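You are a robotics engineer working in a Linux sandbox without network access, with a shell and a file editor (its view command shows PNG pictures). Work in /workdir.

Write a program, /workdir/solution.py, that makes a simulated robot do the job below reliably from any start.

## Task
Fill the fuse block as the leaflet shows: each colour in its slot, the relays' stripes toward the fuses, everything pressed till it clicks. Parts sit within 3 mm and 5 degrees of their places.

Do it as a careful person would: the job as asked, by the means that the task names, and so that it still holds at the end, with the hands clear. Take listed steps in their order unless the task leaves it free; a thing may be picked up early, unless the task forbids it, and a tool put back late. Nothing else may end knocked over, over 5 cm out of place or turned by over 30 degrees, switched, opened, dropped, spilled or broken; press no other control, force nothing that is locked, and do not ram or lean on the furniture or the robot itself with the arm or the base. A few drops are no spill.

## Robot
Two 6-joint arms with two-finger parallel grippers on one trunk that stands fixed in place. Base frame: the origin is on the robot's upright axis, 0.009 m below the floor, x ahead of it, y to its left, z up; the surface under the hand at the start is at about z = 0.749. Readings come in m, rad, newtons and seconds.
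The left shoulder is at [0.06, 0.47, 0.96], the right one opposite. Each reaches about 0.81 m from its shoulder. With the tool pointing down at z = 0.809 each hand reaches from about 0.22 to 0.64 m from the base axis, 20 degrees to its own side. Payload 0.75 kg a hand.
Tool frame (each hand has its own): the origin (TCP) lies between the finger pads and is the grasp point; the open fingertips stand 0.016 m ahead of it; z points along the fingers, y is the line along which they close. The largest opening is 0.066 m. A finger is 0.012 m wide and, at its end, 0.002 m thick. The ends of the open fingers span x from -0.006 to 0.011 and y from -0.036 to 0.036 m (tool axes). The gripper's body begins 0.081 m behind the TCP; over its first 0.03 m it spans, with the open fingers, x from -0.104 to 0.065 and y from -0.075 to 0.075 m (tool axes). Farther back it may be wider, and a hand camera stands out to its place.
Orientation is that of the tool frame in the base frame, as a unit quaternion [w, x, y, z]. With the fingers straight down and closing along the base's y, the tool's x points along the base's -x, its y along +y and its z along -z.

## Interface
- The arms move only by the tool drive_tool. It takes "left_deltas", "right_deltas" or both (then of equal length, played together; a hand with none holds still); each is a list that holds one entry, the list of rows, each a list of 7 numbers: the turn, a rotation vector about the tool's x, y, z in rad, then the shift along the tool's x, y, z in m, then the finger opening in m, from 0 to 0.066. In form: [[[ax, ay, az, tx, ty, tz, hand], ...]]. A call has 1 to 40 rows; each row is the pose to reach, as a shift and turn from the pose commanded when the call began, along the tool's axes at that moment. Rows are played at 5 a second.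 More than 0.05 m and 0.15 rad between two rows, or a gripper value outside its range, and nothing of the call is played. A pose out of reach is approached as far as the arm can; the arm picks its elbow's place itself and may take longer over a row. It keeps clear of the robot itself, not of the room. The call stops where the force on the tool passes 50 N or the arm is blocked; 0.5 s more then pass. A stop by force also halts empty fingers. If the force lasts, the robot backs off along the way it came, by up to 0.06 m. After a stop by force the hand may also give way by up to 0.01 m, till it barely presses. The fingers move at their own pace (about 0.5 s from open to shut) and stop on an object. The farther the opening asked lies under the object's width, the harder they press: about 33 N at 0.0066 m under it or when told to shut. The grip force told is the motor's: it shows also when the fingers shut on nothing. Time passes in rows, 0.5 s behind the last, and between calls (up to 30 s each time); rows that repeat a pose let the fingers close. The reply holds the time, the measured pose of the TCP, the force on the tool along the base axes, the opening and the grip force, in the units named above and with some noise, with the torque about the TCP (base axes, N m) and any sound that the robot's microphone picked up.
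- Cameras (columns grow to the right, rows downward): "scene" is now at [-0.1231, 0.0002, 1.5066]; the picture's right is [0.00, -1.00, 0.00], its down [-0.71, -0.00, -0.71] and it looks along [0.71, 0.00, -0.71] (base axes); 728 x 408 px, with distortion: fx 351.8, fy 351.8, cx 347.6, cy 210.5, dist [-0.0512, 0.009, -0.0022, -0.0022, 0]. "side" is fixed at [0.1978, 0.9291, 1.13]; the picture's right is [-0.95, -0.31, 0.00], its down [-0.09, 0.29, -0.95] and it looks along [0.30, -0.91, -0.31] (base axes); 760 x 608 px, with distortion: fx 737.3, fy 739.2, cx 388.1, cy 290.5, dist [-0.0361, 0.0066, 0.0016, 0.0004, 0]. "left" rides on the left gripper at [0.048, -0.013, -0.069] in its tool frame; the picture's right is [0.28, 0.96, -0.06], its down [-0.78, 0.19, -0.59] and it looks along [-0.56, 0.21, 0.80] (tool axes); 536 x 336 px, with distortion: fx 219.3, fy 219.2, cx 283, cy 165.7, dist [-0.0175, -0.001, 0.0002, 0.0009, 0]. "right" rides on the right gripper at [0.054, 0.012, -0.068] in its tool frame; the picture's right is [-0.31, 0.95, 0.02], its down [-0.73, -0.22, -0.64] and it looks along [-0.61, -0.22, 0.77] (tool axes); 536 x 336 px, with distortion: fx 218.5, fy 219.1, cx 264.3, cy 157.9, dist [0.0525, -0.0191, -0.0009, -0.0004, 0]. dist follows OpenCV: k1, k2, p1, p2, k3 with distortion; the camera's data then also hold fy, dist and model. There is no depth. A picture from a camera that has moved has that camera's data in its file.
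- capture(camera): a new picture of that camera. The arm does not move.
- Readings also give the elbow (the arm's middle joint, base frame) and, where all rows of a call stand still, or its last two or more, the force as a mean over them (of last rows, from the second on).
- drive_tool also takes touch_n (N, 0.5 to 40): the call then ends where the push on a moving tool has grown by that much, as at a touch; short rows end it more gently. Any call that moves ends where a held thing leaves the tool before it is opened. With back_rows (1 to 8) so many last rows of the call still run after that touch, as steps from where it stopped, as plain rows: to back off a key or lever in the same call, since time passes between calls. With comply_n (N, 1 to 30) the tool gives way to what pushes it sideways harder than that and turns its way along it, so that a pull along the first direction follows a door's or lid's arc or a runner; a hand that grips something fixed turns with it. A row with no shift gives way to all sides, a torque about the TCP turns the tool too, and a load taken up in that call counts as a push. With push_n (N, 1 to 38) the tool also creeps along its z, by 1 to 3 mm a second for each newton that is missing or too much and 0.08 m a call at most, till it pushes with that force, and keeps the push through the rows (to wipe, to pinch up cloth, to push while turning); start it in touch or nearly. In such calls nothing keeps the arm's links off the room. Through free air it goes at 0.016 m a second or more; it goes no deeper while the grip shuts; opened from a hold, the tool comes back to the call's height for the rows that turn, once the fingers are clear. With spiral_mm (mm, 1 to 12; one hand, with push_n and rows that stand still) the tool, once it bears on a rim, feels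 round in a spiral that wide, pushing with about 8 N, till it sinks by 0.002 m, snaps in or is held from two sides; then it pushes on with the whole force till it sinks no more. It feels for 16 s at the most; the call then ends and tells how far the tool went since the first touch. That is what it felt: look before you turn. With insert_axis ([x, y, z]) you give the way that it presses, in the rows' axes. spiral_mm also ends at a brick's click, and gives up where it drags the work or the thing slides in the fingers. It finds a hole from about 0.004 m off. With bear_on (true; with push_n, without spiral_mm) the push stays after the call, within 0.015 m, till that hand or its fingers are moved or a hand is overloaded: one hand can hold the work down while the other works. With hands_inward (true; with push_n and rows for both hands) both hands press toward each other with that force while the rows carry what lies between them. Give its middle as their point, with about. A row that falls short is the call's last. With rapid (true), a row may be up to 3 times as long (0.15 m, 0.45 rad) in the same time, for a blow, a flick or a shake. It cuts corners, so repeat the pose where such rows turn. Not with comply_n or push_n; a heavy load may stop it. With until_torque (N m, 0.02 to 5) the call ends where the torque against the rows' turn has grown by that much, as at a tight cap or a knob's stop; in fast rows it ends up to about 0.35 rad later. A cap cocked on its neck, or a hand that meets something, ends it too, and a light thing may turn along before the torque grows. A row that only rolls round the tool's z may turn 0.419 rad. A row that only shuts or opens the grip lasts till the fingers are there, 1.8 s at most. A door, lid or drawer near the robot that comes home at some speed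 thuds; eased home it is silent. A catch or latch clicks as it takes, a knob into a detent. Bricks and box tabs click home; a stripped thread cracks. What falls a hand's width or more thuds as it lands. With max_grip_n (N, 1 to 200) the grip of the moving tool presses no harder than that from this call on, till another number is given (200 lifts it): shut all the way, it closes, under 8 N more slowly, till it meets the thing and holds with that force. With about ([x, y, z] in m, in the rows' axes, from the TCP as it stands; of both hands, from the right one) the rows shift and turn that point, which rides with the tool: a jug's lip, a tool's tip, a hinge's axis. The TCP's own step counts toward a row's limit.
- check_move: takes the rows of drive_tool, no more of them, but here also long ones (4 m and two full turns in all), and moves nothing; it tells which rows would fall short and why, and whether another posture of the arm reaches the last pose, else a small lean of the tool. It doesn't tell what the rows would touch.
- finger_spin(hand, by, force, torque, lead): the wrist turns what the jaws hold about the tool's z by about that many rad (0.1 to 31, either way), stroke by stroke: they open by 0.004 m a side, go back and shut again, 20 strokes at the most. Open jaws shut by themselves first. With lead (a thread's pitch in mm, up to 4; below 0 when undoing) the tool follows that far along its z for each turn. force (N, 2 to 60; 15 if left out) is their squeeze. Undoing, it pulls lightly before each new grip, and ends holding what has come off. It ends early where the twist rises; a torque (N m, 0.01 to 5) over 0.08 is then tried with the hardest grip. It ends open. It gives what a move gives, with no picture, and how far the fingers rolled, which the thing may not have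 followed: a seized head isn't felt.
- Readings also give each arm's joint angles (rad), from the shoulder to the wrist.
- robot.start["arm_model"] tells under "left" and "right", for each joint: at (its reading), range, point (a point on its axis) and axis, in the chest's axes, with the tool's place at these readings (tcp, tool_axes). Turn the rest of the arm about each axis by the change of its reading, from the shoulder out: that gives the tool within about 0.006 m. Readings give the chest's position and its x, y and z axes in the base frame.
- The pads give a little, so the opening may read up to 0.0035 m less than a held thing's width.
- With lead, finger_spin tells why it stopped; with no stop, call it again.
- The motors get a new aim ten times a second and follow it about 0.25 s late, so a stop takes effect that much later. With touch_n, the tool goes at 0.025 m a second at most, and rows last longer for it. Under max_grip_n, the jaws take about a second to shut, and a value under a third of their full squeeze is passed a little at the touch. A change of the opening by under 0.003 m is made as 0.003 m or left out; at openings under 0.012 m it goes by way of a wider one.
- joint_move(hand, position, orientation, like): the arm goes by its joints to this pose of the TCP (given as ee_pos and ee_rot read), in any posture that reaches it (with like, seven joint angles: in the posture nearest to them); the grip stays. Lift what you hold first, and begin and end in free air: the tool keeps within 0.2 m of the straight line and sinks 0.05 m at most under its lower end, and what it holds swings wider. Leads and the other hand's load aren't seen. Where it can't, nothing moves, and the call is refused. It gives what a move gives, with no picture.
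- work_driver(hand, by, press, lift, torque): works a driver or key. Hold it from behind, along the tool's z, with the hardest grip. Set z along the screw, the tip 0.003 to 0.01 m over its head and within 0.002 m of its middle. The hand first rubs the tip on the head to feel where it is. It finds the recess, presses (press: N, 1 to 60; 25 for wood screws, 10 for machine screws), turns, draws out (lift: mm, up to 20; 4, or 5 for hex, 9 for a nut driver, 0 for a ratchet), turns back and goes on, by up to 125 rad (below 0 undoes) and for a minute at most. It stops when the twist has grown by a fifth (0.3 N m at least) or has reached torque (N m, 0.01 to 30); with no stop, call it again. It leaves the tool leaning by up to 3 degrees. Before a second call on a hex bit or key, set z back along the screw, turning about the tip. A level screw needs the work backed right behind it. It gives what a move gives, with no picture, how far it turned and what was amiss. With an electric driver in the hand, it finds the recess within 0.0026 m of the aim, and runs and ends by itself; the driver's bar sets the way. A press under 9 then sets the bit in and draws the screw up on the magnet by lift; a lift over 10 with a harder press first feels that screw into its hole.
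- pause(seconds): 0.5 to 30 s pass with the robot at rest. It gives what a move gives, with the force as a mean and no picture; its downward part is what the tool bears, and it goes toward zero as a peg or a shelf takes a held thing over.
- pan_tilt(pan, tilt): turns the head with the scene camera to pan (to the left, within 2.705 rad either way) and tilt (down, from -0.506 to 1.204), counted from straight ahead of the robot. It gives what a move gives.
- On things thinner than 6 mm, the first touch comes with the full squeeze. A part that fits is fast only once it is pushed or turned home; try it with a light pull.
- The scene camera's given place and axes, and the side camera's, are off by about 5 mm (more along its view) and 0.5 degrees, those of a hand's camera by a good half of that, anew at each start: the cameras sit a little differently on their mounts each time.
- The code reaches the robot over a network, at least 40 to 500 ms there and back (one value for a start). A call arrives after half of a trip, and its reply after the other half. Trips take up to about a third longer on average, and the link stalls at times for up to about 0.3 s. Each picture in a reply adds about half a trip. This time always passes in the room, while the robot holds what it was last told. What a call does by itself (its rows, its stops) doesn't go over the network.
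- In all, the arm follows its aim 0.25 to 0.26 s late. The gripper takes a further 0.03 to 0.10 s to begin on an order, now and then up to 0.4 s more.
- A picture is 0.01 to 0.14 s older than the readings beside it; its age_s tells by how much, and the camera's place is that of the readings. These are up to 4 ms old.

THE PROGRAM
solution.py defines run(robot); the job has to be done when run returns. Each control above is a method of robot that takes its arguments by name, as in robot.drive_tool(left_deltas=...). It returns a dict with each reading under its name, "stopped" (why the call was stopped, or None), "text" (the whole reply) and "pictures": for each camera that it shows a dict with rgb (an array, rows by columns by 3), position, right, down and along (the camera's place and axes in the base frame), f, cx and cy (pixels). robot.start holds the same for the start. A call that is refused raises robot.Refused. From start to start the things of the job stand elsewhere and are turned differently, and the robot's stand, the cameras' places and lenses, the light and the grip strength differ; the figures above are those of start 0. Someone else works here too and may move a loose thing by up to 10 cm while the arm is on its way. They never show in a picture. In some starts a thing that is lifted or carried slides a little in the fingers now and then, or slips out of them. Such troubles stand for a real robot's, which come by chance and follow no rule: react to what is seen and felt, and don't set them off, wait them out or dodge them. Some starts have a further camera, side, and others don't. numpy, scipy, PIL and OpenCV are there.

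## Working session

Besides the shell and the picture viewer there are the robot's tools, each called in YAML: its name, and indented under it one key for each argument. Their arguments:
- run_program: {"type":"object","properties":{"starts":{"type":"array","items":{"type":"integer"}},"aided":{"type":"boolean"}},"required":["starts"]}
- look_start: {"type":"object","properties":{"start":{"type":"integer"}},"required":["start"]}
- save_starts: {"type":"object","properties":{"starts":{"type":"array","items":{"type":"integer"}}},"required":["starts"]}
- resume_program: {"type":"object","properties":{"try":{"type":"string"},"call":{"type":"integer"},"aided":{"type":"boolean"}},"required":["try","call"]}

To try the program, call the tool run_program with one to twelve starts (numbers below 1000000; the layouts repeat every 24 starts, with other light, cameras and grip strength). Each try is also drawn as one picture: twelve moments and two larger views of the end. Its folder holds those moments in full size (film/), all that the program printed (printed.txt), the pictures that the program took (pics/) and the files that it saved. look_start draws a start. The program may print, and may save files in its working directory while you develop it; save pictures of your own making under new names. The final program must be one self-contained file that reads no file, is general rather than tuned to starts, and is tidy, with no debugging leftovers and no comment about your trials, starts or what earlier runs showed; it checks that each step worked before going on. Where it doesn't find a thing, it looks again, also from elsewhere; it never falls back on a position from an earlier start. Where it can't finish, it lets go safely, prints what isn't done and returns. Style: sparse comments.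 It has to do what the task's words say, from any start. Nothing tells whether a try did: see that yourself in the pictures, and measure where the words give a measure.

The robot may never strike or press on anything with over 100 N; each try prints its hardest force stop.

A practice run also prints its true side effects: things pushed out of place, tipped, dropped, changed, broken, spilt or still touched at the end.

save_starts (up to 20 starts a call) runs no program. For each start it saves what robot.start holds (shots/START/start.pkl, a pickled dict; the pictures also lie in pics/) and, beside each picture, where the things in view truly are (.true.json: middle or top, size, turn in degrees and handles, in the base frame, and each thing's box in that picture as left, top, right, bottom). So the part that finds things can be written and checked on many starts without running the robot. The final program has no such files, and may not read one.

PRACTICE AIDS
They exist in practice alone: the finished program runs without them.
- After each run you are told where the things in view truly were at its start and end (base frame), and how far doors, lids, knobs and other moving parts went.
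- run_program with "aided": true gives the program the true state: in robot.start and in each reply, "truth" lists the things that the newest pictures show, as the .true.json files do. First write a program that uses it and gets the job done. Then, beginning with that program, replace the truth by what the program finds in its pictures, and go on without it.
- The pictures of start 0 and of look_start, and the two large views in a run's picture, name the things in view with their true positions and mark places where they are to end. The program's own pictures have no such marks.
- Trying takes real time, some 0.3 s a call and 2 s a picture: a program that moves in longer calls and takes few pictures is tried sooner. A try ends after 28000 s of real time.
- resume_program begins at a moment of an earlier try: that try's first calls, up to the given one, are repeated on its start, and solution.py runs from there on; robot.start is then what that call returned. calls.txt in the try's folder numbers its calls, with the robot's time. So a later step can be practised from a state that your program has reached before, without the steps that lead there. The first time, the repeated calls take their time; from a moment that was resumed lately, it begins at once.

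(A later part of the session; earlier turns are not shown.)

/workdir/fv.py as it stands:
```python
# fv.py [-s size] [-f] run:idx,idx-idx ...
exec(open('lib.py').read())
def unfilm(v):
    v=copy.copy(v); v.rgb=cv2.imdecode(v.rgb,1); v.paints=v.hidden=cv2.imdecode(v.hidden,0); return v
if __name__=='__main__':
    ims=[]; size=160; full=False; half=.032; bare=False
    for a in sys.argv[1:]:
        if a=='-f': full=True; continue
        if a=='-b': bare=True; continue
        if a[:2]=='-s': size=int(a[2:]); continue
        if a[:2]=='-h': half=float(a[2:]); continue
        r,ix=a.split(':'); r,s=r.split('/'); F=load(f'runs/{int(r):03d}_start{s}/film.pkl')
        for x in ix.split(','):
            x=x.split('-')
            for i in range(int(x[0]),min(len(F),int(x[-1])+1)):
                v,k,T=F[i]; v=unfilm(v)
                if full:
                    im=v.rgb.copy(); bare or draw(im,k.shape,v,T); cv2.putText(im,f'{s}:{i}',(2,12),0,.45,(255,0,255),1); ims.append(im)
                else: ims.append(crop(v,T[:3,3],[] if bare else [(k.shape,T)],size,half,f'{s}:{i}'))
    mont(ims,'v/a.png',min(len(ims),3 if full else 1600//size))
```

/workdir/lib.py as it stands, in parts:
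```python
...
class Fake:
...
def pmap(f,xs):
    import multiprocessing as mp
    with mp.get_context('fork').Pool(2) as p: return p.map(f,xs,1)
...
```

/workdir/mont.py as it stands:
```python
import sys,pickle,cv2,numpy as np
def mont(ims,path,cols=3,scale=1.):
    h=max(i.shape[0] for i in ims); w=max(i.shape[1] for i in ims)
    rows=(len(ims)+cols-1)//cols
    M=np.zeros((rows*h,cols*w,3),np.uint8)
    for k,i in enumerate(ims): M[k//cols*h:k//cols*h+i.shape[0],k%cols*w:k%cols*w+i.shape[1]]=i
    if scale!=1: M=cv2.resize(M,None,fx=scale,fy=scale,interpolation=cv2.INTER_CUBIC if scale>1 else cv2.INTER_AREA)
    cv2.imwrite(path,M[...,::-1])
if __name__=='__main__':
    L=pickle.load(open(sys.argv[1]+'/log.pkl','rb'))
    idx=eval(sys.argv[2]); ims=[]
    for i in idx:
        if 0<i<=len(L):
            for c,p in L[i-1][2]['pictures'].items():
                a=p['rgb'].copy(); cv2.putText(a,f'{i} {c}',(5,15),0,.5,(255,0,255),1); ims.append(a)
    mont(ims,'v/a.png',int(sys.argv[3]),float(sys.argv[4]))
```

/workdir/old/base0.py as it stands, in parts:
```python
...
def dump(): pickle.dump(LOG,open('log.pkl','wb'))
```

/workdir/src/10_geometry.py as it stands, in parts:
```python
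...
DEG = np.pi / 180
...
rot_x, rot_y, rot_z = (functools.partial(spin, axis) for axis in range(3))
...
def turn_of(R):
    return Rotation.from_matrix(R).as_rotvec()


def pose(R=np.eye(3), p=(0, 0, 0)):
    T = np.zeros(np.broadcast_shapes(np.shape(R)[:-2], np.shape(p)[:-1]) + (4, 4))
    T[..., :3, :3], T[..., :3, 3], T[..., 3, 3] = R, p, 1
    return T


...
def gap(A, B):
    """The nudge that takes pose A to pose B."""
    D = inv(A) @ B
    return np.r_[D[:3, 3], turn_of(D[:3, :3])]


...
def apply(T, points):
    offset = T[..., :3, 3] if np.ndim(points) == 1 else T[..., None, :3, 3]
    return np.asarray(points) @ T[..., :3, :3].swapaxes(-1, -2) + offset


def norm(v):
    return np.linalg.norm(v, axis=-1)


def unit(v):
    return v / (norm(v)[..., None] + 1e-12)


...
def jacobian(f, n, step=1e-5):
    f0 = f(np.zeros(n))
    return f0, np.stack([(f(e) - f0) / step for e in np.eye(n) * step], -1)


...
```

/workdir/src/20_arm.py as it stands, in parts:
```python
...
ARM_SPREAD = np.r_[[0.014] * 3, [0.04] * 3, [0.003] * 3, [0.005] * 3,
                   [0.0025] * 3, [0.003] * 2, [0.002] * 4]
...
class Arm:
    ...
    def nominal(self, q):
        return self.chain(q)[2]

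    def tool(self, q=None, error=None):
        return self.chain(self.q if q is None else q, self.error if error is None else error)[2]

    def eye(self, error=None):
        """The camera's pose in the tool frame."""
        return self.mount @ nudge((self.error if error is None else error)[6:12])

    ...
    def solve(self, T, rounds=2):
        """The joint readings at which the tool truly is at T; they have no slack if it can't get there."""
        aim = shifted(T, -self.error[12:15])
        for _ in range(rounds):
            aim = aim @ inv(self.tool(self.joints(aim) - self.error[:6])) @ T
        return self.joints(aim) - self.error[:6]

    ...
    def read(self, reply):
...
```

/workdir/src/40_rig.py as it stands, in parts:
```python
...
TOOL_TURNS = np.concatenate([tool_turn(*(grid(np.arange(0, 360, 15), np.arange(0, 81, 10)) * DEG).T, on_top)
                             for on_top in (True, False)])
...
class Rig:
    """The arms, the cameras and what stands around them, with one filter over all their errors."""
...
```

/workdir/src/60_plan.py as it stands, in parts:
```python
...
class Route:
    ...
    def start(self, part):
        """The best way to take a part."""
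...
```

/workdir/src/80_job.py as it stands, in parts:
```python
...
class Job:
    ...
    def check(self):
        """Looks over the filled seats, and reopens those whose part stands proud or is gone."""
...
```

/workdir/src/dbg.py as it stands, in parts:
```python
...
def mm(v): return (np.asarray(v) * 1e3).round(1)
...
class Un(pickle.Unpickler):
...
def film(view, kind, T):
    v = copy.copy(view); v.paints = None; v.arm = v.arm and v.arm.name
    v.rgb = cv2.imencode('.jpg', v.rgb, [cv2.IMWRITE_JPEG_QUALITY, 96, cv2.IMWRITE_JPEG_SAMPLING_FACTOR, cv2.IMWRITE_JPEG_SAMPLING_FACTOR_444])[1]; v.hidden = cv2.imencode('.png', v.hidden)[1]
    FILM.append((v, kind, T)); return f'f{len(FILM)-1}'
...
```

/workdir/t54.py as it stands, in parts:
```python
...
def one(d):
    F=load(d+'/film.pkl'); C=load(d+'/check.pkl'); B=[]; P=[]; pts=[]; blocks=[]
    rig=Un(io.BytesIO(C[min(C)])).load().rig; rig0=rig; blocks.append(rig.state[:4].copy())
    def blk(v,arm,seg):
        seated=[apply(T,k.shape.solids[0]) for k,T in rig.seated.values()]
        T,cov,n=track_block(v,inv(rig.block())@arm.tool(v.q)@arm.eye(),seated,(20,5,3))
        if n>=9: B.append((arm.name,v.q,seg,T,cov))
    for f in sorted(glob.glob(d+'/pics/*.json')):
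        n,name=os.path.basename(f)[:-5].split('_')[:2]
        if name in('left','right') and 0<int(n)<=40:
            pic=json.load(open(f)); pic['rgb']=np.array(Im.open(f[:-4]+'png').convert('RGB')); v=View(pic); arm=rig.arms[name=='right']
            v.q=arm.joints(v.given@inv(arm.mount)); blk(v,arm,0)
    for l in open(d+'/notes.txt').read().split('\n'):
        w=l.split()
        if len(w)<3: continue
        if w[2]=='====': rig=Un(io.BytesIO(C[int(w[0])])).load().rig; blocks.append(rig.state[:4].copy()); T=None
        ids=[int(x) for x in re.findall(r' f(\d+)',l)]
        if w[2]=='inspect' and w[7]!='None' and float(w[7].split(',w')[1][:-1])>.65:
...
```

```bash
cd /workdir && sed -i "s/0<int(n)<=40:/0<int(n)<=96:/" t54.py && python3 t54.py 22 25 >/dev/null; cat > t55.py <<'E'
exec(open('lib.py').read())
A0=Rig(Fake(0)).arms
def build(f):
    D=pickle.load(open(f,'rb')); out=[]
    for arm in A0:
        arm.shoulder,arm.mount,_,e=D['arms'][arm.name]
        B=[b for b in D['B'] if b[0]==arm.name]; P=[p for p in D['P'] if p[0]==arm.name]
        segs=sorted({b[2] for b in B}); ids=sorted({p[2] for p in P}); nN=1+3*len(segs)+3*len(ids)
        rows=[]
        for o in B+P:
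            q=o[1]
            if len(o)==5:
                W=inv(np.linalg.cholesky(o[4]+np.diag([.0003]*3+[.0015]*3)**2)); s0=D['blocks'][o[2]].copy(); s0[2]=D['blocks'][0][2]; k=1+3*segs.index(o[2]); cols=[k,k+1,0,k+2]
                f=lambda x:W@gap(pose(rot_z(s0[3]+x[24]),s0[:3]+x[21:24])@o[3],arm.tool(q,e+x[:21])@arm.eye(e+x[:21]))
            else:
                k=1+3*len(segs)+3*ids.index(o[2]); cols=[k,k+1,k+2]
                f=lambda x:(unit(apply(inv(arm.tool(q,e+x[:21])@arm.eye(e+x[:21])),D['pts'][o[2]]+x[21:24]))-o[3])[:2]*.15/.0006
            r,J=jacobian(f,21+len(cols)); N=np.zeros((len(r),nN)); N[:,cols]=J[:,21:]
            rows.append((r-J[:,:21]@e,J[:,:21],N,np.tile(q,(len(r),1)),np.tile(arm.load(q),(len(r),1)),np.full(len(r),len(rows)),np.full(len(r),(o[2]>0) if len(o)==5 else 2)))
        out.append((f'{D and arm.name}',[np.concatenate(c) for c in zip(*rows)]))
    return out
fs=sorted(glob.glob('cache/cal_0*.pkl')); R=pmap(build,fs)
pickle.dump({f[10:-4]+n[0]:d for f,o in zip(fs,R) for n,d in o},open('cache/lin.pkl','wb'))
E
python3 t55.py; cat > t56.py <<'E'
exec(open('lib.py').read())
L=pickle.load(open('cache/lin.pkl','rb'))
def ev(d,X=None,sp=ARM_SPREAD,full=False):
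    r,J,N,q,load,ob,ty=d; A=np.c_[J*sp,N*.02] if X is None else np.c_[X,J*sp,N*.02]; w=np.ones(len(r))
    for _ in range(5):
        H=A.T*w@A+np.eye(A.shape[1]); x=-np.linalg.solve(H,A.T@(w*r)); e=r+A@x; w=1/(1+e**2/9)
    E=9*np.log(1+e**2/9).sum()+x@x+np.linalg.slogdet(H)[1]
    return (E,e,x) if full else E
if __name__=='__main__':
    base={k:ev(d,full=True) for k,d in L.items()}
    for k,(E,e,x) in base.items(): ty=L[k][6]; print(k,len(e),round(E),'rms blk %.2f part %.2f'%(e[ty<2].std(),e[ty==2].std()),x[:21].round(1))
    for name,g,s in (('gain',lambda q,l:q,.02),('sin',lambda q,l:np.sin(q),.02),('cos',lambda q,l:np.cos(q),.02),('load',lambda q,l:l,.01),('sign',lambda q,l:np.tanh(l/.02),.005)):
        print(name,[round(sum(ev(d,(d[1][:,j]*g(d[3],d[4])[:,j]*s)[:,None])-base[k][0] for k,d in L.items())) for j in range(6)])
    print('x3',[round(sum(ev(d,sp=ARM_SPREAD*(1+2*np.eye(21)[j]))-base[k][0] for k,d in L.items())) for j in range(21)])
E
time python3 t56.py
```

```text
022_start0l 346 814 rms blk 0.69 part 0.34 [-0.3  0.  -0.7  0.4 -0.  -1.4 -0.6 -0.8  0.7 -0.1 -0.2  0.1 -0.2  0.2 -0.3 -0.5  1.   0.  -0.1  1.   0.4]
022_start0r 248 676 rms blk 0.65 part 0.36 [-1.5  0.3 -0.   1.7 -0.  -1.6 -0.3  0.6  0.9  0.6  0.1 -0.2  0.1 -0.3 -0.1  0.5 -1.2  0.1  0.2  1.  -0.2]
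022_start1l 500 1331 rms blk 0.68 part 0.50 [ 1.1  0.3 -0.  -0.9 -0.  -0.6  0.3 -1.5 -1.4  0.9  0.1  0.1 -0.2 -0.1 -0.3  1.5 -2.   0.3 -0.2 -0.3  0.4]
022_start1r 308 680 rms blk 0.75 part 0.45 [-0.3 -0.1 -0.2 -0.   0.7 -0.2 -0.9 -0.6 -0.1  0.9 -0.2 -0.1  0.1  0.1 -0.   0.3  2.2 -0.2  0.   0.3  0.4]
022_start3l 242 625 rms blk 0.68 part 0.31 [-0.1 -0.1 -0.2 -0.4  1.  -1.4  0.4 -0.3  0.4 -0.4 -0.1  0.  -0.1  0.1 -0.2  1.2  0.1  0.2  0.2 -0.2  0.3]
022_start3r 304 711 rms blk 0.57 part 0.57 [-1.   0.4 -0.3  1.7  0.4  0.2 -0.5 -0.2 -1.3  0.5  0.6  0.6  0.  -0.2 -0.1  1.9 -0.5 -0.  -0.2  0.2  0.5]
022_start4l 230 679 rms blk 0.60 part 0.41 [-0.   0.6  0.1 -0.4  0.5 -0.2 -0.8  0.1 -0.1 -0.1  0.2  0.3 -0.   0.  -0.2  1.8 -3.4  0.1  0.   0.1  0.2]
022_start4r 262 670 rms blk 0.57 part 0.29 [-0.2  0.2 -0.2  0.8 -0.1  0.8  0.2 -0.9 -1.2  0.7 -0.5 -0.2 -0.  -0.1 -0.1  0.7 -0.5 -0.2  0.2 -0.4 -0.1]
022_start5l 472 1439 rms blk 1.54 part 1.15 [ 0.7  0.1  0.  -1.3  1.   1.5 -0.2  1.2 -0.3 -0.9 -0.6 -0.8 -0.  -0.1 -0.1  1.6  1.   0.8 -0.3  0.2  0.1]
022_start5r 260 653 rms blk 0.87 part 0.40 [ 0.1  0.1 -0.3  0.3  0.4  1.1  1.   0.2  0.3 -1.2 -0.3 -0.2 -0.   0.1 -0.2  0.3 -0.1  0.1 -0.1  0.5  0.2]
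022_start6l 312 904 rms blk 0.71 part 0.48 [-0.2 -0.1  0.6 -0.1 -0.9  0.1  0.1 -0.9  1.3  0.3 -1.2 -0.8 -0.1  0.2 -0.2  1.9 -2.   0.   0.1 -0.2  0.7]
022_start6r 276 684 rms blk 0.62 part 0.37 [-0.6  0.  -0.4  1.2 -0.9  1.1 -0.4 -0.1 -0.7  0.3  0.5  0.7  0.  -0.1 -0.1  1.3  1.4 -0.6  0.3 -0.2  0.3]
025_start11l 486 1098 rms blk 0.57 part 0.50 [-0.2 -0.5 -0.1  0.3 -0.1  0.2 -0.6  0.2  1.1  0.4  0.8  0.6  0.2 -0.1  0.1  0.1  2.5 -0.1  0.1  0.2 -0.2]
025_start11r 424 851 rms blk 0.56 part 0.31 [ 0.8 -0.6 -0.6 -1.1  0.1  1.9 -0.3 -0.   1.  -0.5 -0.4  0.1 -0.   0.2  0.  -1.5  3.8  0.2 -0.2 -0.6 -0.2]
025_start16l 348 982 rms blk 1.05 part 0.65 [ 1.7  0.3  0.1 -1.5  0.8  0.  -0.5 -0.9 -0.6  0.4 -0.1 -0.  -0.2 -0.1 -0.   0.8 -1.5  0.8 -0.4  0.3 -0.2]
025_start16r 180 754 rms blk 1.29 part 2.40 [-1.3  0.8 -0.6  1.   2.1 -0.7  0.3  0.1 -0.2 -0.2  0.4  0.2  0.2 -0.1  0.2 -1.4 -0.8 -1.  -0.4 -1.  -0. ]
025_start18l 292 753 rms blk 0.53 part 0.35 [-0.1  0.1  0.2  0.1  0.3 -0.5  0.6 -0.1 -0.6  0.1  0.1  0.1 -0.   0.  -0.   0.4 -0.8 -0.  -0.1  0.8  0.1]
025_start18r 210 503 rms blk 0.35 part 0.25 [-0.   0.4 -0.2 -0.   0.5 -0.5  0.   1.1  0.2  0.2  0.2  0.1 -0.  -0.  -0.  -0.5 -0.9 -0.1  0.   0.4  0.2]
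025_start19l 300 906 rms blk 0.60 part 1.43 [ 0.1  0.1  0.3 -0.9  0.5 -0.3 -0.2  0.1  0.9  0.3 -0.5 -0.3  0.2 -0.2  0.   1.4 -1.5 -0.1 -0.1  0.3  0.4]
025_start19r 186 467 rms blk 0.55 part 0.35 [ 1.5  0.4 -0.9 -1.1 -0.6  1.   0.2 -1.4  1.  -0.7  0.   0.2 -0.2  0.2 -0.  -1.   0.2  0.2 -0.1  0.  -0.1]
025_start7l 300 775 rms blk 0.68 part 0.28 [ 1.4 -0.7 -0.3 -1.3 -0.5 -0.4 -1.3  0.2  1.5  0.5 -0.1  0.1 -0.1 -0.2 -0.   0.9  4.6 -0.1 -0.   0.4 -0. ]
025_start7r 170 473 rms blk 0.54 part 0.39 [ 0.7  0.6 -0.4 -0.9 -0.1  1.8  1.6  0.3  1.6  0.1 -0.1  0.  -0.   0.1 -0.1 -1.4 -2.4  0.3 -0.2  0.2  0.2]
025_start8l 232 645 rms blk 0.60 part 0.40 [ 0.2 -0.1 -0.1  0.2 -0.  -0.8  0.4  0.2  2.3  0.1 -0.7 -0.3 -0.   0.1  0.   0.1  0.2  0.1  0.2  0.3  0.6]
025_start8r 174 501 rms blk 0.41 part 0.36 [-0.5 -0.1  0.2  0.4  0.3 -1.3  0.   0.   0.8 -1.6  0.8  0.5  0.  -0.1 -0.   0.2 -0.7 -0.1  0.2  0.3 -0. ]
gain [124, 128, 138, 161, 135, 188]
sin [109, 114, 101, 111, 113, 143]
cos [109, 108, 132, 141, 120, 146]
load [0, 185, 126, 39, 53, 0]
sign [0, 2, 2, 92, 104, 21]
x3 [34, 49, 49, 35, 43, 31, 44, 43, 30, 44, 37, 26, 24, 23, 21, 15, -40, 46, 49, 34, 41]
real	0m3.474s
user	0m3.001s
sys	0m0.467s
```

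```bash
cd /workdir && cat > t57.py <<'E'
exec(open('t56.py').read().split("if __name")[0])
for k in ('025_start16r','025_start16l','025_start19l','022_start5l'):
    d=L[k]; E,e,x=ev(d,full=True)
    for o in np.unique(d[5]):
        m=d[5]==o
        if norm(e[m])>(4.5 if m.sum()>2 else 3): print(k,o,d[6][m][0],d[3][m][0].round(2),d[4][m][0][3:].round(2),e[m].round(1))
E
python3 t57.py; for s in 7 8 11 16 18 19; do python3 - <<E
import json,glob,numpy as np
for c in ('left','right'):
  a=[json.load(open(f)).get('age_s',0) for f in glob.glob('/workdir/runs/025_start$s/pics/*%s.json'%c)]; print($s,c,np.percentile(a,[10,50,90,100]))
E
done; sed -n 44,60p runs/025_start16/calls.txt | cut -c1-150;  sed -n 44,50p runs/025_start18/calls.txt | cut -c1-150
```

```text
025_start16r 6 0 [0.52 0.88 0.78 0.28 0.97 2.52] [-0.1   0.25  0.01] [ 7.8  0.7 -2.6  1.3 -0.   1.8]
025_start16r 34 2 [ 0.79  0.61  1.91 -1.96  0.6  -0.65] [ 0.19 -0.41 -0.01] [ 2.8 -1.3]
025_start16r 35 2 [ 0.5   1.    0.68 -0.03  1.38 -2.37] [-0.08 -0.04 -0.01] [-0.2  6.3]
025_start16r 36 2 [ 0.43  0.85  0.98  0.15  1.19 -1.45] [-0.24  0.1  -0.01] [-1.8 -3.9]
025_start16r 44 2 [0.4  1.   0.68 0.04 1.23 2.75] [0.03 0.04 0.01] [-12.4   1. ]
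025_start16r 52 2 [ 0.43  0.95  0.77 -0.03  1.35 -2.97] [-0.   -0.09  0.  ] [-4.6  0.6]
025_start16r 56 2 [ 0.42  0.99  0.69  0.13  1.32 -1.17] [-0.23  0.17 -0.01] [13.3  0.6]
025_start16r 60 2 [ 0.16  1.01  0.76  0.14  1.23 -1.18] [-0.23  0.16 -0.01] [10.9 -0.4]
025_start16l 31 1 [ 0.72  1.08  0.43  0.07  1.56 -2.06] [-0.18 -0.01 -0.01] [ 8.5  2.8 -0.6 -4.5  0.3  5.6]
025_start16l 77 2 [ 0.72  1.1   0.45  0.07  1.53 -2.06] [-0.18 -0.02 -0.01] [-4.6 -1.7]
025_start19l 94 2 [ 1.08  1.01  0.83 -0.48  0.72 -2.29] [ 0.16  0.27 -0.01] [-12.2 -11.5]
022_start5l 4 0 [ 0.75  1.06  0.55 -0.06  1.36 -2.44] [-0.05  0.02 -0.01] [ 9.4  1.3  4.2 -2.1 -1.9  3.9]
022_start5l 16 1 [0.45 1.12 0.7  1.17 1.   1.49] [-0.5  -0.    0.01] [ 0.9 -0.7 -2.6  1.2  2.8  2.5]
022_start5l 19 1 [ 0.8   1.05  0.58 -0.05  1.13  0.25] [0.07 0.42 0.01] [ 0.  -0.6  3.8  1.3  2.3 -1. ]
022_start5l 20 1 [ 0.56  1.11  0.54  0.52  1.18 -1.17] [-0.45  0.24 -0.01] [-4.8  3.2 12.5 -1.6 -5.2 -0.1]
022_start5l 25 1 [0.55 1.11 0.73 0.88 0.87 1.76] [-0.35  0.12  0.01] [-0.3 -0.2 -6.7  1.5  0.9  0.8]
022_start5l 35 1 [ 0.55  1.05  0.6   0.39  1.35 -1.38] [-0.41  0.12 -0.01] [-0.6  3.4  5.4 -3.  -1.   2.7]
022_start5l 56 2 [ 0.56  1.11  0.54  0.52  1.18 -1.17] [-0.45  0.24 -0.01] [ 4.2 -2.6]
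022_start5l 86 2 [ 0.02  1.12  0.57  0.05  1.4  -2.66] [-0.11 -0.1  -0.01] [-9.2 -2.5]
022_start5l 88 2 [ 0.49  0.75  1.35 -0.38  0.56 -2.4 ] [ 0.08  0.21 -0.01] [ 3.  -0.8]
022_start5l 127 2 [0.23 0.65 1.65 1.06 0.76 1.2 ] [-0.26 -0.1   0.01] [-4.3  0.1]
022_start5l 128 2 [0.18 0.61 1.55 0.69 0.94 1.32] [-0.21 -0.02  0.01] [-2.9 -1.2]
7 left [0.021 0.037 0.047 0.05 ]
7 right [0.017 0.029 0.044 0.048]
8 left [0.0175 0.0285 0.0425 0.047 ]
8 right [0.022 0.032 0.047 0.051]
11 left [0.027 0.039 0.053 0.056]
11 right [0.026 0.041 0.052 0.055]
16 left [0.025 0.038 0.051 0.054]
16 right [0.027  0.039  0.0512 0.055 ]
18 left [0.025 0.037 0.048 0.052]
18 right [0.0223 0.033  0.047  0.051 ]
19 left [0.063 0.077 0.089 0.094]
19 right [0.0667 0.0795 0.092  0.094 ]
44 90.5 s capture
45 100.0 s drive_tool
46 100.1 s capture
47 107.6 s drive_tool
48 107.8 s capture
49 113.7 s drive_tool
50 113.9 s capture
51 116.3 s drive_tool
52 116.5 s capture
53 120.1 s drive_tool
54 120.3 s capture
55 123.8 s drive_tool
56 124.0 s capture
57 125.7 s drive_tool
58 126.0 s capture
59 127.9 s drive_tool
60 128.1 s capture
44 90.5 s capture
45 99.6 s drive_tool
46 99.9 s capture
47 107.8 s drive_tool
48 108.0 s capture
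49 114.1 s drive_tool
50 114.3 s capture
```

```bash
cd /workdir && cat > t58.py <<'E'
exec(open('fv.py').read().split("if __name")[0])
for r,s in ((25,16),(25,18),(25,19),(22,5)):
    d=f'runs/{r:03d}_start{s}'; F=load(d+'/film.pkl'); C=load(d+'/check.pkl'); rig=Un(io.BytesIO(C[max(C)])).load().rig; o=[]
    for l in open(d+'/notes.txt'):
        if ' inspect ' in l:
            for i in map(int,re.findall(r' f(\d+)',l)):
                v=F[i][0]; a=rig.arms[v.arm=='right']; R=(v.T@inv(a.eye()))[:3,:3]; g=turn_of(R.T@TOOL_TURNS); g=g[norm(g).argmin()]/DEG
                o.append(norm(g))
                if norm(g)>1.6 or s==16 and i in (91,92,118,169,170): print(r,s,i,v.arm,g.round(1),v.q.round(2),(v.q-F[i-1][0].q).round(1))
    print(np.percentile(o,[50,90]))
E
python3 t58.py
```

```text
25 16 91 right [-0.1  0.3  0. ] [ 0.79  0.61  1.91 -1.96  0.6  -0.65] [ 0.2  0.   0.3 -1.6  0.2  2. ]
25 16 92 right [-0.2  0.1 -0.1] [ 0.5   1.    0.68 -0.03  1.38 -2.37] [-0.3  0.4 -1.2  1.9  0.8 -1.7]
25 16 118 right [-0.3  0.3 -0.1] [0.4  1.   0.68 0.04 1.23 2.75] [-0.1  0.2 -0.4  0.1  0.2  2.5]
25 16 169 right [0.2 0.2 0. ] [ 0.42  0.99  0.69  0.13  1.32 -1.17] [-0.2  0.3 -0.6  0.6  0.7  1.1]
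25 16 170 right [-0.1  0.1  0.2] [ 0.55  0.85  0.96 -0.09  1.08  0.31] [ 0.1 -0.1  0.3 -0.2 -0.2  1.5]
[0.3636 0.534 ]
[0.3088 0.4896]
[0.2808 0.6089]
[0.2828 0.569 ]
```

```bash
cd /workdir && cat > t57.py <<'E'
exec(open('t56.py').read().split("if __name")[0])
for k in L:
    d=L[k]; E,e,x=ev(d,full=True)
    for o in np.unique(d[5]):
        m=d[5]==o
        if m.sum()>2 and norm(e[m])>4.5: print(k,o,d[6][m][0],d[3][m][0].round(2),'dq',mm(np.linalg.solve(d[1][m][:,:6],-e[m])),'cam',mm(np.linalg.solve(d[1][m][:,6:12],-e[m])))
for k in ('025_start16r','022_start5l'):
    d=L[k]
    for name,g,s in (('gain',lambda q,l:q,.02),('sin',lambda q,l:np.sin(q),.02),('cos',lambda q,l:np.cos(q),.02),('load',lambda q,l:l,.01),('sign',lambda q,l:np.tanh(l/.02),.005)):
        print(k,name,[round(ev(d,(d[1][:,j]*g(d[3],d[4])[:,j]*s)[:,None])-ev(d)) for j in range(6)])
E
python3 t57.py; python3 fv.py -f 25/16:116-118,168-170
```

```text
022_start1r 28 1 [ 0.68  0.9   0.83  0.27  1.58 -2.21] dq [ 3.7 -1.8  6.2 -5.6 -4.5  1.9] cam [-0.   0.3  1.5  5.5  2.8  1.3]
022_start5l 4 0 [ 0.75  1.06  0.55 -0.06  1.36 -2.44] dq [ -4.3 -18.8  35.6   0.  -18.9   5.1] cam [-3.1 -0.7 -1.2  1.2  5.7 -4.8]
022_start5l 16 1 [0.45 1.12 0.7  1.17 1.   1.49] dq [ 0.4  0.1  3.7  0.4 -6.5 -0.1] cam [-0.6  0.4  1.2 -0.4 -1.8 -5.2]
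022_start5l 19 1 [ 0.8   1.05  0.58 -0.05  1.13  0.25] dq [  1.  -12.2  21.1  -1.  -13.5  -1.7] cam [-0.   0.3 -1.2 -4.2 -4.1  1.5]
022_start5l 20 1 [ 0.56  1.11  0.54  0.52  1.18 -1.17] dq [ -7.1 -16.9  33.7   1.4 -16.   -7.8] cam [ 2.1 -1.5 -3.9 -0.4  7.6 -1.6]
022_start5l 25 1 [0.55 1.11 0.73 0.88 0.87 1.76] dq [ 1.2  1.5  3.9  1.4 -4.4 -1.1] cam [ 0.2  0.1  2.2 -1.   1.  -1.9]
022_start5l 35 1 [ 0.55  1.05  0.6   0.39  1.35 -1.38] dq [-3.3  0.   1.9 -0.5  3.5  2.1] cam [ 0.3 -1.5 -1.5  2.9  1.  -6.5]
022_start5r 14 1 [0.47 1.16 0.53 0.8  1.2  1.7 ] dq [ 0.3  6.2 -4.9 -0.4  4.5  2.6] cam [ 0.1  0.4  2.5 -3.2 -5.6  0. ]
025_start16l 31 1 [ 0.72  1.08  0.43  0.07  1.56 -2.06] dq [ -5.4 -32.4  65.9   3.9 -32.4   2.8] cam [-3.2 -2.2 -1.  -3.9  5.  -6.8]
025_start16r 6 0 [0.52 0.88 0.78 0.28 0.97 2.52] dq [  4.4 -10.8  22.2   0.4 -13.5  -1.9] cam [-3.   0.7  0.8  1.2  1.7 -1.7]
025_start16r gain [3, 4, 5, 5, 4, 7]
025_start16r sin [2, 4, 2, -1, 4, 6]
025_start16r cos [4, 3, 5, 6, 2, 5]
025_start16r load [0, 7, 4, -1, -12, 0]
025_start16r sign [0, 0, 0, 2, -6, 1]
022_start5l gain [6, 4, 6, -1, 5, 8]
022_start5l sin [5, 5, 2, -11, 2, 5]
022_start5l cos [5, 3, 6, 3, 5, 4]
022_start5l load [0, 8, 5, -9, -9, 0]
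022_start5l sign [0, 0, 0, -11, -1, -1]
```

View /workdir/v/a.png

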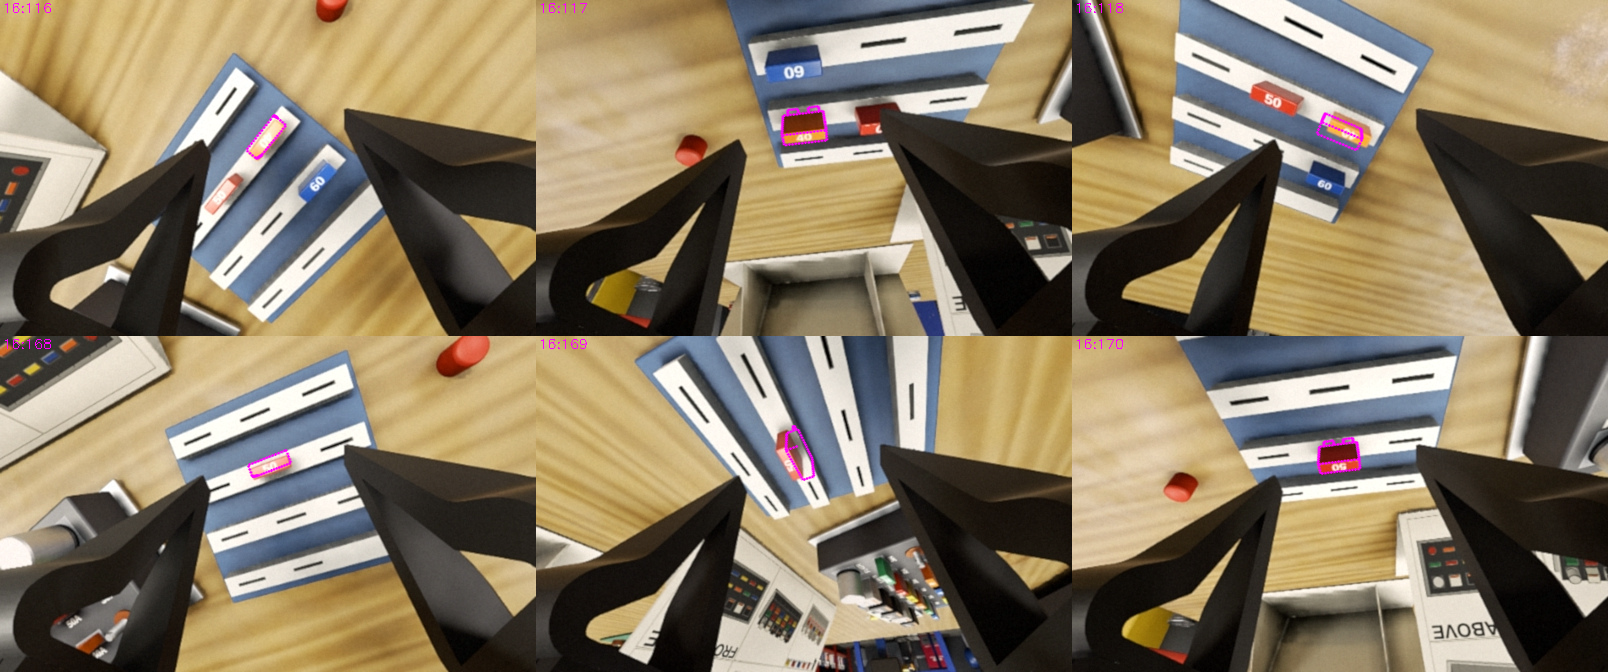

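```bash
cd /workdir && grep -E "f168|f116" runs/025_start16/notes.txt | cut -c1-60; cp solution.py old/solution_025.py; cat > solution.py <<'E'
import numpy as np, cv2
def run(robot):
    print(robot.start['text'])
    prev=None
    for i in range(5):
        r=robot.capture(camera='right'); p=r['pictures']['right']; g=np.float32(p['rgb']).mean(2)[56:184,200:328]
        print(r['time_s'],p['age_s'],p['position'],p['along'],r.get('right_joint angles'), prev is not None and cv2.phaseCorrelate(prev,g,cv2.createHanningWindow((128,128),cv2.CV_32F)))
        prev=np.float32(p['rgb']).mean(2)[56:184,200:328]
        if i>1: print(robot.pause(seconds=1)['right_joint angles'])
E
```

```text
592 1100.0  inspect right 4 orange-fuse(0.62,-0.23,t0,w0.69)
825 1508.4  inspect right 3 red-fuse(0.61,-0.18,t0,w0.59) ->
```

resume_program:
  try: "runs/025_start16"
  call: 589

```text
start 16: the program crashed; ended at 1097 s after 1 calls; force stops 0; side effects: none; picture: runs/026_start16/film.png
truly, at the start (base frame, m): fuse block middle [0.507, 0.086, 0.779], turned -64.0 degrees; cube relay middle [0.598, -0.325, 0.759], turned -11.0 degrees; cube relay middle [0.434, 0.399, 0.773], turned 150.0 degrees; cube relay middle [0.458, 0.35, 0.773], turned -13.0 degrees; cube relay middle [0.532, -0.327, 0.759], turned 56.0 degrees; cube relay middle [0.448, -0.22, 0.759], turned 76.0 degrees; flasher can middle [0.395, -0.076, 0.76], turned -40.0 degrees; blade fuse middle [0.335, 0.124, 0.749], turned -121.0 degrees; blade fuse middle [0.544, 0.503, 0.749], turned -91.0 degrees; blade fuse middle [0.271, 0.178, 0.749], turned -125.0 degrees; blade fuse middle [0.539, 0.443, 0.749], turned -93.0 degrees; blade fuse middle [0.308, 0.488, 0.749], turned 56.0 degrees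; blade fuse middle [0.604, 0.233, 0.749], turned 104.0 degrees; blade fuse middle [0.574, -0.183, 0.772], turned -81.0 degrees; blade fuse middle [0.617, -0.176, 0.772], turned -81.0 degrees; blade fuse middle [0.456, 0.495, 0.749], turned 85.0 degrees
truly, at the end (base frame, m): fuse block middle [0.507, 0.086, 0.779], turned -64.0 degrees; cube relay middle [0.494, 0.205, 0.802], turned -65.0 degrees; cube relay middle [0.572, 0.042, 0.803], turned -64.0 degrees; cube relay middle [0.553, 0.083, 0.802], turned -65.0 degrees; cube relay middle [0.533, 0.124, 0.802], turned -65.0 degrees; cube relay middle [0.514, 0.164, 0.802], turned -65.0 degrees; flasher can middle [0.592, 0.002, 0.805], turned 117.0 degrees; blade fuse middle [0.335, 0.124, 0.749], turned -121.0 degrees; blade fuse middle [0.544, 0.503, 0.749], turned -91.0 degrees; blade fuse middle [0.271, 0.178, 0.749], turned -125.0 degrees; blade fuse middle [0.539, 0.443, 0.749], turned -93.0 degrees; blade fuse middle [0.53, 0.023, 0.802], turned 116.0 degrees; blade fuse middle [0.55, -0.018, 0.8], turned 116.0 degrees; blade fuse middle [0.511, 0.063, 0.8], turned -64.0 degrees; blade fuse middle [0.617, -0.177, 0.772], turned -81.0 degrees; blade fuse middle [0.456, 0.495, 0.749], turned 85.0 degrees
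time_s: 1096.7
left_ee_pos: [0.3605, 0.5794, 1.0932]
left_ee_rot: [0.051, 0.783, 0.598, 0.161]
left_contact_force: [4.1, 0.6, 2.2]
left_wrist_torque: [0.04, -0.03, -0.02]
left_gripper_width: 0.041
left_finger_force: 0.1
left_joint angles: [-0.349, -0.347, 0.0, 1.852, 0.0, 1.297, -2.187]
left_elbow: [0.0169, 0.454, 1.2619]
right_ee_pos: [0.6379, -0.2195, 0.846]
right_ee_rot: [-0.02, 0.917, 0.379, 0.119]
right_contact_force: [-13.5, -5.1, 0.5]
right_wrist_torque: [-0.04, -0.1, 0.05]
right_gripper_width: 0.0661
right_finger_force: 0.0
right_joint angles: [0.398, 0.997, 0.0, 0.686, 0.04, 1.22, 2.745]
right_elbow: [0.3222, -0.3598, 1.0733]
right joints allow a turn about the tool's z of: [0.175, -5.76]
chest position: [0.0001, -0.0001, 0.9601]
chest axes: [[1.0, 0.0, 0.0], [0.0, 1.0, 0.0], [0.0, 0.0, 1.0]]
head pan, tilt: [0.0, 0.901]
Traceback (most recent call last):
  File "solution.py", line 7, in run
    print(r['time_s'],p['age_s'],p['position'],p['along'],r.get('right_joint angles'), prev is not None and cv2.phaseCorrelate(prev,g,cv2.createHanningWindow((128,128),cv2.CV_32F)))
          ~^^^^^^^^^^
KeyError: 'time_s'
```

```bash
cd /workdir && sed -i "s/r\['time_s'\],/r['text'],/; s/print(robot.start\['text'\])/pass/" solution.py
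```

```text
(no output)
```

resume_program:
  try: "runs/025_start16"
  call: 589

```text
start 16: the program ran to its end; ended at 1103 s after 8 calls; force stops 0; side effects: none; picture: runs/027_start16/film.png
truly, at the start (base frame, m): fuse block middle [0.507, 0.086, 0.779], turned -64.0 degrees; cube relay middle [0.598, -0.325, 0.759], turned -11.0 degrees; cube relay middle [0.434, 0.399, 0.773], turned 150.0 degrees; cube relay middle [0.458, 0.35, 0.773], turned -13.0 degrees; cube relay middle [0.532, -0.327, 0.759], turned 56.0 degrees; cube relay middle [0.448, -0.22, 0.759], turned 76.0 degrees; flasher can middle [0.395, -0.076, 0.76], turned -40.0 degrees; blade fuse middle [0.335, 0.124, 0.749], turned -121.0 degrees; blade fuse middle [0.544, 0.503, 0.749], turned -91.0 degrees; blade fuse middle [0.271, 0.178, 0.749], turned -125.0 degrees; blade fuse middle [0.539, 0.443, 0.749], turned -93.0 degrees; blade fuse middle [0.308, 0.488, 0.749], turned 56.0 degrees; blade fuse middle [0.604, 0.233, 0.749], turned 104.0 degrees; blade fuse middle [0.574, -0.183, 0.772], turned -81.0 degrees; blade fuse middle [0.617, -0.176, 0.772], turned -81.0 degrees; blade fuse middle [0.456, 0.495, 0.749], turned 85.0 degrees
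truly, at the end (base frame, m): fuse block middle [0.507, 0.086, 0.779], turned -64.0 degrees; cube relay middle [0.494, 0.205, 0.802], turned -65.0 degrees; cube relay middle [0.572, 0.042, 0.803], turned -64.0 degrees; cube relay middle [0.553, 0.083, 0.802], turned -65.0 degrees; cube relay middle [0.533, 0.124, 0.802], turned -65.0 degrees; cube relay middle [0.514, 0.164, 0.802], turned -65.0 degrees; flasher can middle [0.592, 0.002, 0.805], turned 117.0 degrees; blade fuse middle [0.335, 0.124, 0.749], turned -121.0 degrees; blade fuse middle [0.544, 0.503, 0.749], turned -91.0 degrees; blade fuse middle [0.271, 0.178, 0.749], turned -125.0 degrees; blade fuse middle [0.539, 0.443, 0.749], turned -93.0 degrees; blade fuse middle [0.53, 0.023, 0.802], turned 116.0 degrees; blade fuse middle [0.55, -0.018, 0.8], turned 116.0 degrees; blade fuse middle [0.511, 0.063, 0.8], turned -64.0 degrees; blade fuse middle [0.617, -0.177, 0.772], turned -81.0 degrees; blade fuse middle [0.456, 0.495, 0.749], turned 85.0 degrees
taken 0.043 [ 0.666  -0.1991  0.9269] [-0.3505 -0.201  -0.9147] None False
taken 0.038 [ 0.666  -0.1991  0.9269] [-0.3505 -0.201  -0.9147] None ((0.06035354700664897, 0.048332271818452455), 0.9770630791317672)
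taken 0.05 [ 0.666  -0.1991  0.9269] [-0.3505 -0.201  -0.9147] None ((-0.015124930168070705, -0.03259494072966618), 0.9764572507701814)
[0.398, 0.997, 0.0, 0.684, 0.04, 1.22, 2.745]
taken 0.042 [ 0.666  -0.1991  0.9269] [-0.3505 -0.201  -0.9147] None ((-0.03518775195607304, -0.03849854922461304), 0.9772672776598483)
[0.398, 0.997, 0.0, 0.684, 0.04, 1.22, 2.745]
taken 0.043 [ 0.666  -0.1991  0.9269] [-0.3505 -0.201  -0.9147] None ((-0.0029533855313133017, -0.009810837866893962), 0.9640137744136155)
[0.398, 0.997, 0.0, 0.684, 0.04, 1.22, 2.745]
```

```bash
cd /workdir && cat > t58.py <<'E'
exec(open('fv.py').read().split("if __name")[0])
from PIL import Image as Im
F=load('runs/025_start16/film.pkl'); v=unfilm(F[118][0]); rig=check(25,16,554).rig; a=rig.arms[1]
f=sorted(glob.glob('runs/027_start16/pics/*right.png')); print(f[-6:])
g=np.array(Im.open(f[-1]).convert('RGB'))
c=lambda x:np.float32(x).mean(2)[56:184,200:328]
print(cv2.phaseCorrelate(c(g),c(v.rgb),cv2.createHanningWindow((128,128),cv2.CV_32F)))
print(v.q,v.given[:3,3],v.given[:3,2]); q=np.array([0.398, 0.997, 0.686, 0.04, 1.22, 2.745]); print(a.nominal(q)[:3,3],(a.nominal(q)@a.mount)[:3,3])
E
python3 t58.py; sed -n 586,592p runs/025_start16/calls.txt
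```

```text
['runs/027_start16/pics/643_right.png', 'runs/027_start16/pics/644_right.png', 'runs/027_start16/pics/645_right.png', 'runs/027_start16/pics/647_right.png', 'runs/027_start16/pics/649_right.png']
((-0.017319803289623792, 0.08062648311602061), 0.9488504694309086)
[0.3971 0.9987 0.6798 0.0402 1.2262 2.746 ] [ 0.6659 -0.1994  0.9268] [-0.3507 -0.2006 -0.9147]
[ 0.6376 -0.2192  0.8455] [ 0.6655 -0.1989  0.9261]
586 1090.0 s capture
587 1093.3 s drive_tool
588 1093.6 s capture
589 1096.7 s drive_tool
590 1096.9 s capture
591 1100.0 s drive_tool
592 1100.2 s capture
```

```bash
cd /workdir && cat > t57.py <<'E'
exec(open('t56.py').read().split("if __name")[0].replace("/9","/900").replace("E=9*","E=900*"))
for k in ('025_start16r','025_start16l','022_start5l'):
    d=L[k]
    for name,g,s in (('gain',lambda q,l:q,.05),('sin',lambda q,l:np.sin(q),.05),('cos',lambda q,l:np.cos(q),.05),('load',lambda q,l:l,.05),('sign',lambda q,l:np.tanh(l/.02),.02)):
        print(k,name,[round(ev(d,(d[1][:,j]*g(d[3],d[4])[:,j]*s)[:,None])-ev(d)) for j in range(6)])
exec(open('t56.py').read().split("if __name")[0])
k='025_start16r'; d=L[k]; E,e,x=ev(d,full=True); a=check(25,16,554).rig.arms[1]
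for o in np.unique(d[5]):
    m=d[5]==o; q=d[3][m][0]; R=(a.tool(q)@a.eye())[:3,:3]
    c=np.linalg.solve(d[1][m][:,6:12],-e[m])[:3] if m.sum()>2 else np.r_[e[m]*.0006,0]
    print(o,d[6][m][0],q.round(2),d[4][m][0][1:5].round(2),mm(rot_z(-q[0])@R@c))
E
python3 t57.py
```

```text
025_start16r gain [-12, 4, 5, 7, -6, 9]
025_start16r sin [-14, 4, -21, 5, 1, 7]
025_start16r cos [-5, 2, 7, 8, -15, 5]
025_start16r load [0, 10, 6, 5, -4, 0]
025_start16r sign [0, 0, 1, 7, 4, 4]
025_start16l gain [3, 3, 7, 9, 8, 8]
025_start16l sin [4, 1, 3, 2, 6, 7]
025_start16l cos [3, 3, 5, 8, 7, 7]
025_start16l load [0, 7, 9, -3, 6, -1]
025_start16l sign [0, 1, 1, 8, 8, 2]
022_start5l gain [8, 7, 9, -3, 3, 5]
022_start5l sin [7, 7, 7, -17, -2, 2]
022_start5l cos [7, 5, 8, -1, 4, 0]
022_start5l load [0, 12, 9, -20, -14, -5]
022_start5l sign [0, 1, 1, -36, -1, -9]
0 0 [0.63 0.86 0.91 0.65 1.01 1.95] [12.85  4.98 -0.29  0.14] [ 0.1 -0.5  0.2]
1 0 [ 0.93  0.64  1.76 -2.82  0.24 -0.26] [10.52  3.83  0.03 -0.51] [-0.2 -0.1  0.3]
2 0 [ 1.    0.74  1.31 -0.63  0.44 -2.22] [11.95  4.69  0.12  0.27] [ 0.4  0.1 -0.1]
3 0 [0.78 0.64 1.74 2.33 0.28 0.63] [10.57  3.86 -0.08 -0.42] [-0.3  0.6 -0.4]
4 0 [0.71 0.78 1.4  1.16 0.42 1.59] [11.88  4.41 -0.18  0.05] [ 0.3 -0.5 -0.1]
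5 0 [ 0.97  0.87  0.79 -0.19  1.08  0.49] [13.17  5.26  0.18  0.4 ] [-0.  -0.2  0.3]
6 0 [0.52 0.88 0.78 0.28 0.97 2.52] [13.04  5.11 -0.1   0.25] [-1.7  2.6 -0.4]
7 1 [ 0.5   0.4   1.91  0.17  0.65 -0.95] [ 8.89  3.86 -0.14  0.22] [-0.1  0.  -0.4]
8 1 [ 1.21  0.74  1.27 -0.04  1.05  1.48] [11.74  4.49  0.16  0.08] [-0.8  1.   1.7]
9 1 [ 0.43  0.85  0.98  0.15  1.19 -1.45] [12.61  4.8  -0.24  0.1 ] [-1.  -1.9  2.2]
10 1 [ 1.21  0.7   1.35 -0.03  1.01  0.95] [11.51  4.48  0.13  0.15] [ 0.6  0.6 -1.1]
11 1 [ 1.22  0.71  1.34 -0.03  1.01  0.96] [11.56  4.49  0.12  0.15] [ 0.8  1.1 -2.1]
12 1 [ 1.08  0.81  1.35 -1.36  0.42 -1.42] [12.12  4.48  0.2  -0.04] [-0.5 -0.2 -0.1]
13 2 [0.72 0.97 0.87 0.39 1.53 0.93] [12.9   4.61 -0.16 -0.09] [-0.5 -0.5  0.1]
14 2 [ 1.02  0.7   1.33 -0.23  1.02  1.63] [11.49  4.44  0.26  0.05] [ 0.3  0.1 -0.2]
15 2 [ 0.77  0.73  1.28  0.15  1.11 -1.92] [11.58  4.38 -0.22 -0.04] [0.1 0.1 0.1]
16 2 [0.82 0.73 1.34 0.16 1.01 1.44] [11.54  4.35  0.04  0.07] [ 0.1  0.  -0. ]
17 2 [0.08 0.71 1.39 0.59 0.88 1.57] [11.44  4.32 -0.17  0.05] [ 0.1 -0.3  0. ]
18 2 [ 0.3   0.88  0.96 -0.04  1.21  2.4 ] [12.59  4.63  0.12 -0.05] [ 0.2 -0.4  0. ]
19 2 [ 0.34  0.62  1.5  -0.1   0.77  0.38] [11.05  4.48  0.08  0.32] [-0.   0.1 -0.1]
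20 2 [0.04 0.78 1.45 0.87 0.86 1.28] [11.44  3.98 -0.25 -0.06] [-0.3  0.5  0.1]
21 2 [ 0.5   0.45  1.9  -0.79  0.56 -1.53] [9.07 3.67 0.13 0.04] [-0.  -0.4 -0.1]
22 2 [ 0.38  0.77  1.2  -0.15  1.23  2.51] [11.76  4.32  0.18 -0.17] [ 0.6 -0.5 -0.4]
23 2 [ 0.22  0.47  1.77  0.16  0.72 -0.96] [ 9.63  4.07 -0.15  0.22] [0.  0.3 0.2]
24 2 [0.13 1.02 0.92 0.4  1.63 0.72] [12.79  4.34 -0.19 -0.21] [-0.8  0.4  0.1]
25 2 [ 0.76  0.33  2.11 -0.91  0.36 -1.63] [7.92 3.38 0.08 0.07] [-0.6 -0.  -0. ]
26 2 [ 0.7   0.65  1.44 -0.18  1.08  2.34] [10.84  4.11  0.2  -0.13] [ 0.7 -0.5 -0.3]
27 2 [ 0.5   0.4   1.91  0.17  0.65 -0.95] [ 8.89  3.86 -0.14  0.22] [-0.1  0.4  0.2]
28 2 [ 0.41  0.96  1.06  0.41  1.65 -2.51] [12.21  3.94 -0.34 -0.47] [-0.1 -0.   0.1]
29 2 [0.95 0.7  1.45 0.59 0.93 1.4 ] [11.18  4.17 -0.17  0.01] [-0.1  0.4 -0. ]
30 2 [ 1.21  0.74  1.27 -0.04  1.05  1.48] [11.74  4.49  0.16  0.08] [ 0.  -0.2  0.1]
31 2 [ 1.05  0.75  1.27  0.16  1.09 -1.9 ] [11.69  4.37 -0.22 -0.03] [ 0.  -0.2 -0.2]
32 2 [ 0.86  0.92  1.25  0.83  1.25 -2.14] [12.03  3.94 -0.52 -0.32] [-0.   0.   0.1]
33 2 [ 0.58  0.57  1.59 -0.33  0.42 -2.6 ] [10.59  4.34  0.05  0.26] [1.  0.8 0.1]
34 2 [ 0.79  0.61  1.91 -1.96  0.6  -0.65] [ 9.76  3.23  0.19 -0.41] [-0.9 -1.6 -0.1]
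35 2 [ 0.5   1.    0.68 -0.03  1.38 -2.37] [13.17  4.79 -0.08 -0.04] [-1.6  2.5  2.3]
36 2 [ 0.43  0.85  0.98  0.15  1.19 -1.45] [12.61  4.8  -0.24  0.1 ] [ 0.3 -1.8 -1.7]
37 2 [ 0.65  0.64  1.64 -0.87  0.3  -1.92] [10.73  4.04  0.09  0.17] [-1.   1.2  0.1]
38 2 [ 1.29  0.59  1.58 -0.44  0.72 -1.85] [10.53  4.13  0.08  0.1 ] [-0.5 -0.3 -0.1]
39 2 [ 1.21  0.7   1.35 -0.03  1.01  0.95] [11.51  4.48  0.13  0.15] [-0.   0.1 -0.1]
40 2 [ 1.06  0.81  1.15  0.13  1.19 -2.14] [12.03  4.4  -0.2  -0.09] [0.1 0.2 0.2]
41 2 [ 0.99  0.92  1.08  0.45  1.32 -2.11] [12.37  4.28 -0.4  -0.21] [ 0.2  0.1 -0. ]
42 2 [ 0.58  0.8   1.15 -0.58  0.92 -1.77] [12.26  4.69  0.2   0.11] [ 0.6 -0.   0. ]
43 2 [ 0.46  0.8   1.09 -0.07  0.99  0.21] [12.5   4.95  0.06  0.33] [ 0.1  0.6 -0.2]
44 2 [0.4  1.   0.68 0.04 1.23 2.75] [13.26  4.87  0.03  0.04] [-1.7  7.2  0.7]
45 2 [0.06 1.07 0.94 1.07 1.24 1.23] [13.07  4.47 -0.49 -0.17] [ 0.  -0.2 -0.1]
46 2 [ 0.52  0.68  1.71 -2.1   0.22 -0.83] [10.7   3.77  0.07 -0.3 ] [-0.1 -0.8 -0.1]
47 2 [ 1.28  0.59  1.59 -0.44  0.72 -1.86] [10.5   4.14  0.08  0.1 ] [-0.3  0.   0. ]
48 2 [ 1.22  0.71  1.34 -0.03  1.01  0.96] [11.56  4.49  0.12  0.15] [0.3 0.  0.1]
49 2 [ 1.12  0.95  0.88  0.02  1.39 -2.81] [12.72  4.5  -0.06 -0.2 ] [ 0.1  0.1 -0.1]
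50 2 [ 1.07  1.13  0.63  0.23  1.7  -2.58] [13.18  4.43 -0.24 -0.35] [-0.1 -0.1 -0. ]
51 2 [ 0.63  0.66  1.4  -0.62  0.85 -1.66] [11.26  4.44  0.19  0.08] [-0.3 -0.1 -0. ]
52 2 [ 0.43  0.95  0.77 -0.03  1.35 -2.97] [12.95  4.72 -0.   -0.09] [0.8 2.7 0.3]
53 2 [ 0.49  0.64  1.39 -0.08  0.86  0.25] [11.37  4.7   0.07  0.33] [-0.5  0.2 -0.5]
54 2 [ 0.57  0.59  1.91 -2.3   0.32 -0.58] [ 9.75  3.37  0.08 -0.39] [ 1.  -1.2  0.3]
55 2 [ 0.6   0.71  1.29 -0.45  0.66 -2.28] [11.78  4.7   0.12  0.22] [0.9 0.1 0. ]
56 2 [ 0.42  0.99  0.69  0.13  1.32 -1.17] [13.36  5.   -0.23  0.17] [-6.2  5.   0.5]
57 2 [ 0.55  0.85  0.96 -0.09  1.08  0.31] [12.85  5.05  0.09  0.32] [-0.3 -0.1 -0.3]
58 2 [ 0.63  0.72  1.62 -1.84  0.28 -1.02] [11.14  3.97  0.11 -0.23] [-0.3 -0.4 -0.1]
59 2 [ 0.29  0.72  1.38 -0.29  0.46 -2.67] [11.64  4.48  0.06  0.27] [0.8 0.7 0.1]
60 2 [ 0.16  1.01  0.76  0.14  1.23 -1.18] [13.35  4.94 -0.23  0.16] [-5.3  3.9  0.1]
61 2 [ 0.56  1.11  0.79 -0.93  1.29 -1.28] [13.37  4.65  0.45 -0.09] [-0.2  0.4 -0.1]
62 2 [ 0.23  0.86  1.04  0.03  0.99 -0.32] [12.78  4.92 -0.06  0.32] [ 0.5 -0.6  0.5]
63 2 [0.02 1.   1.02 0.83 0.97 1.46] [12.93  4.54 -0.32 -0.  ] [-0.2 -0.5 -0.1]
```

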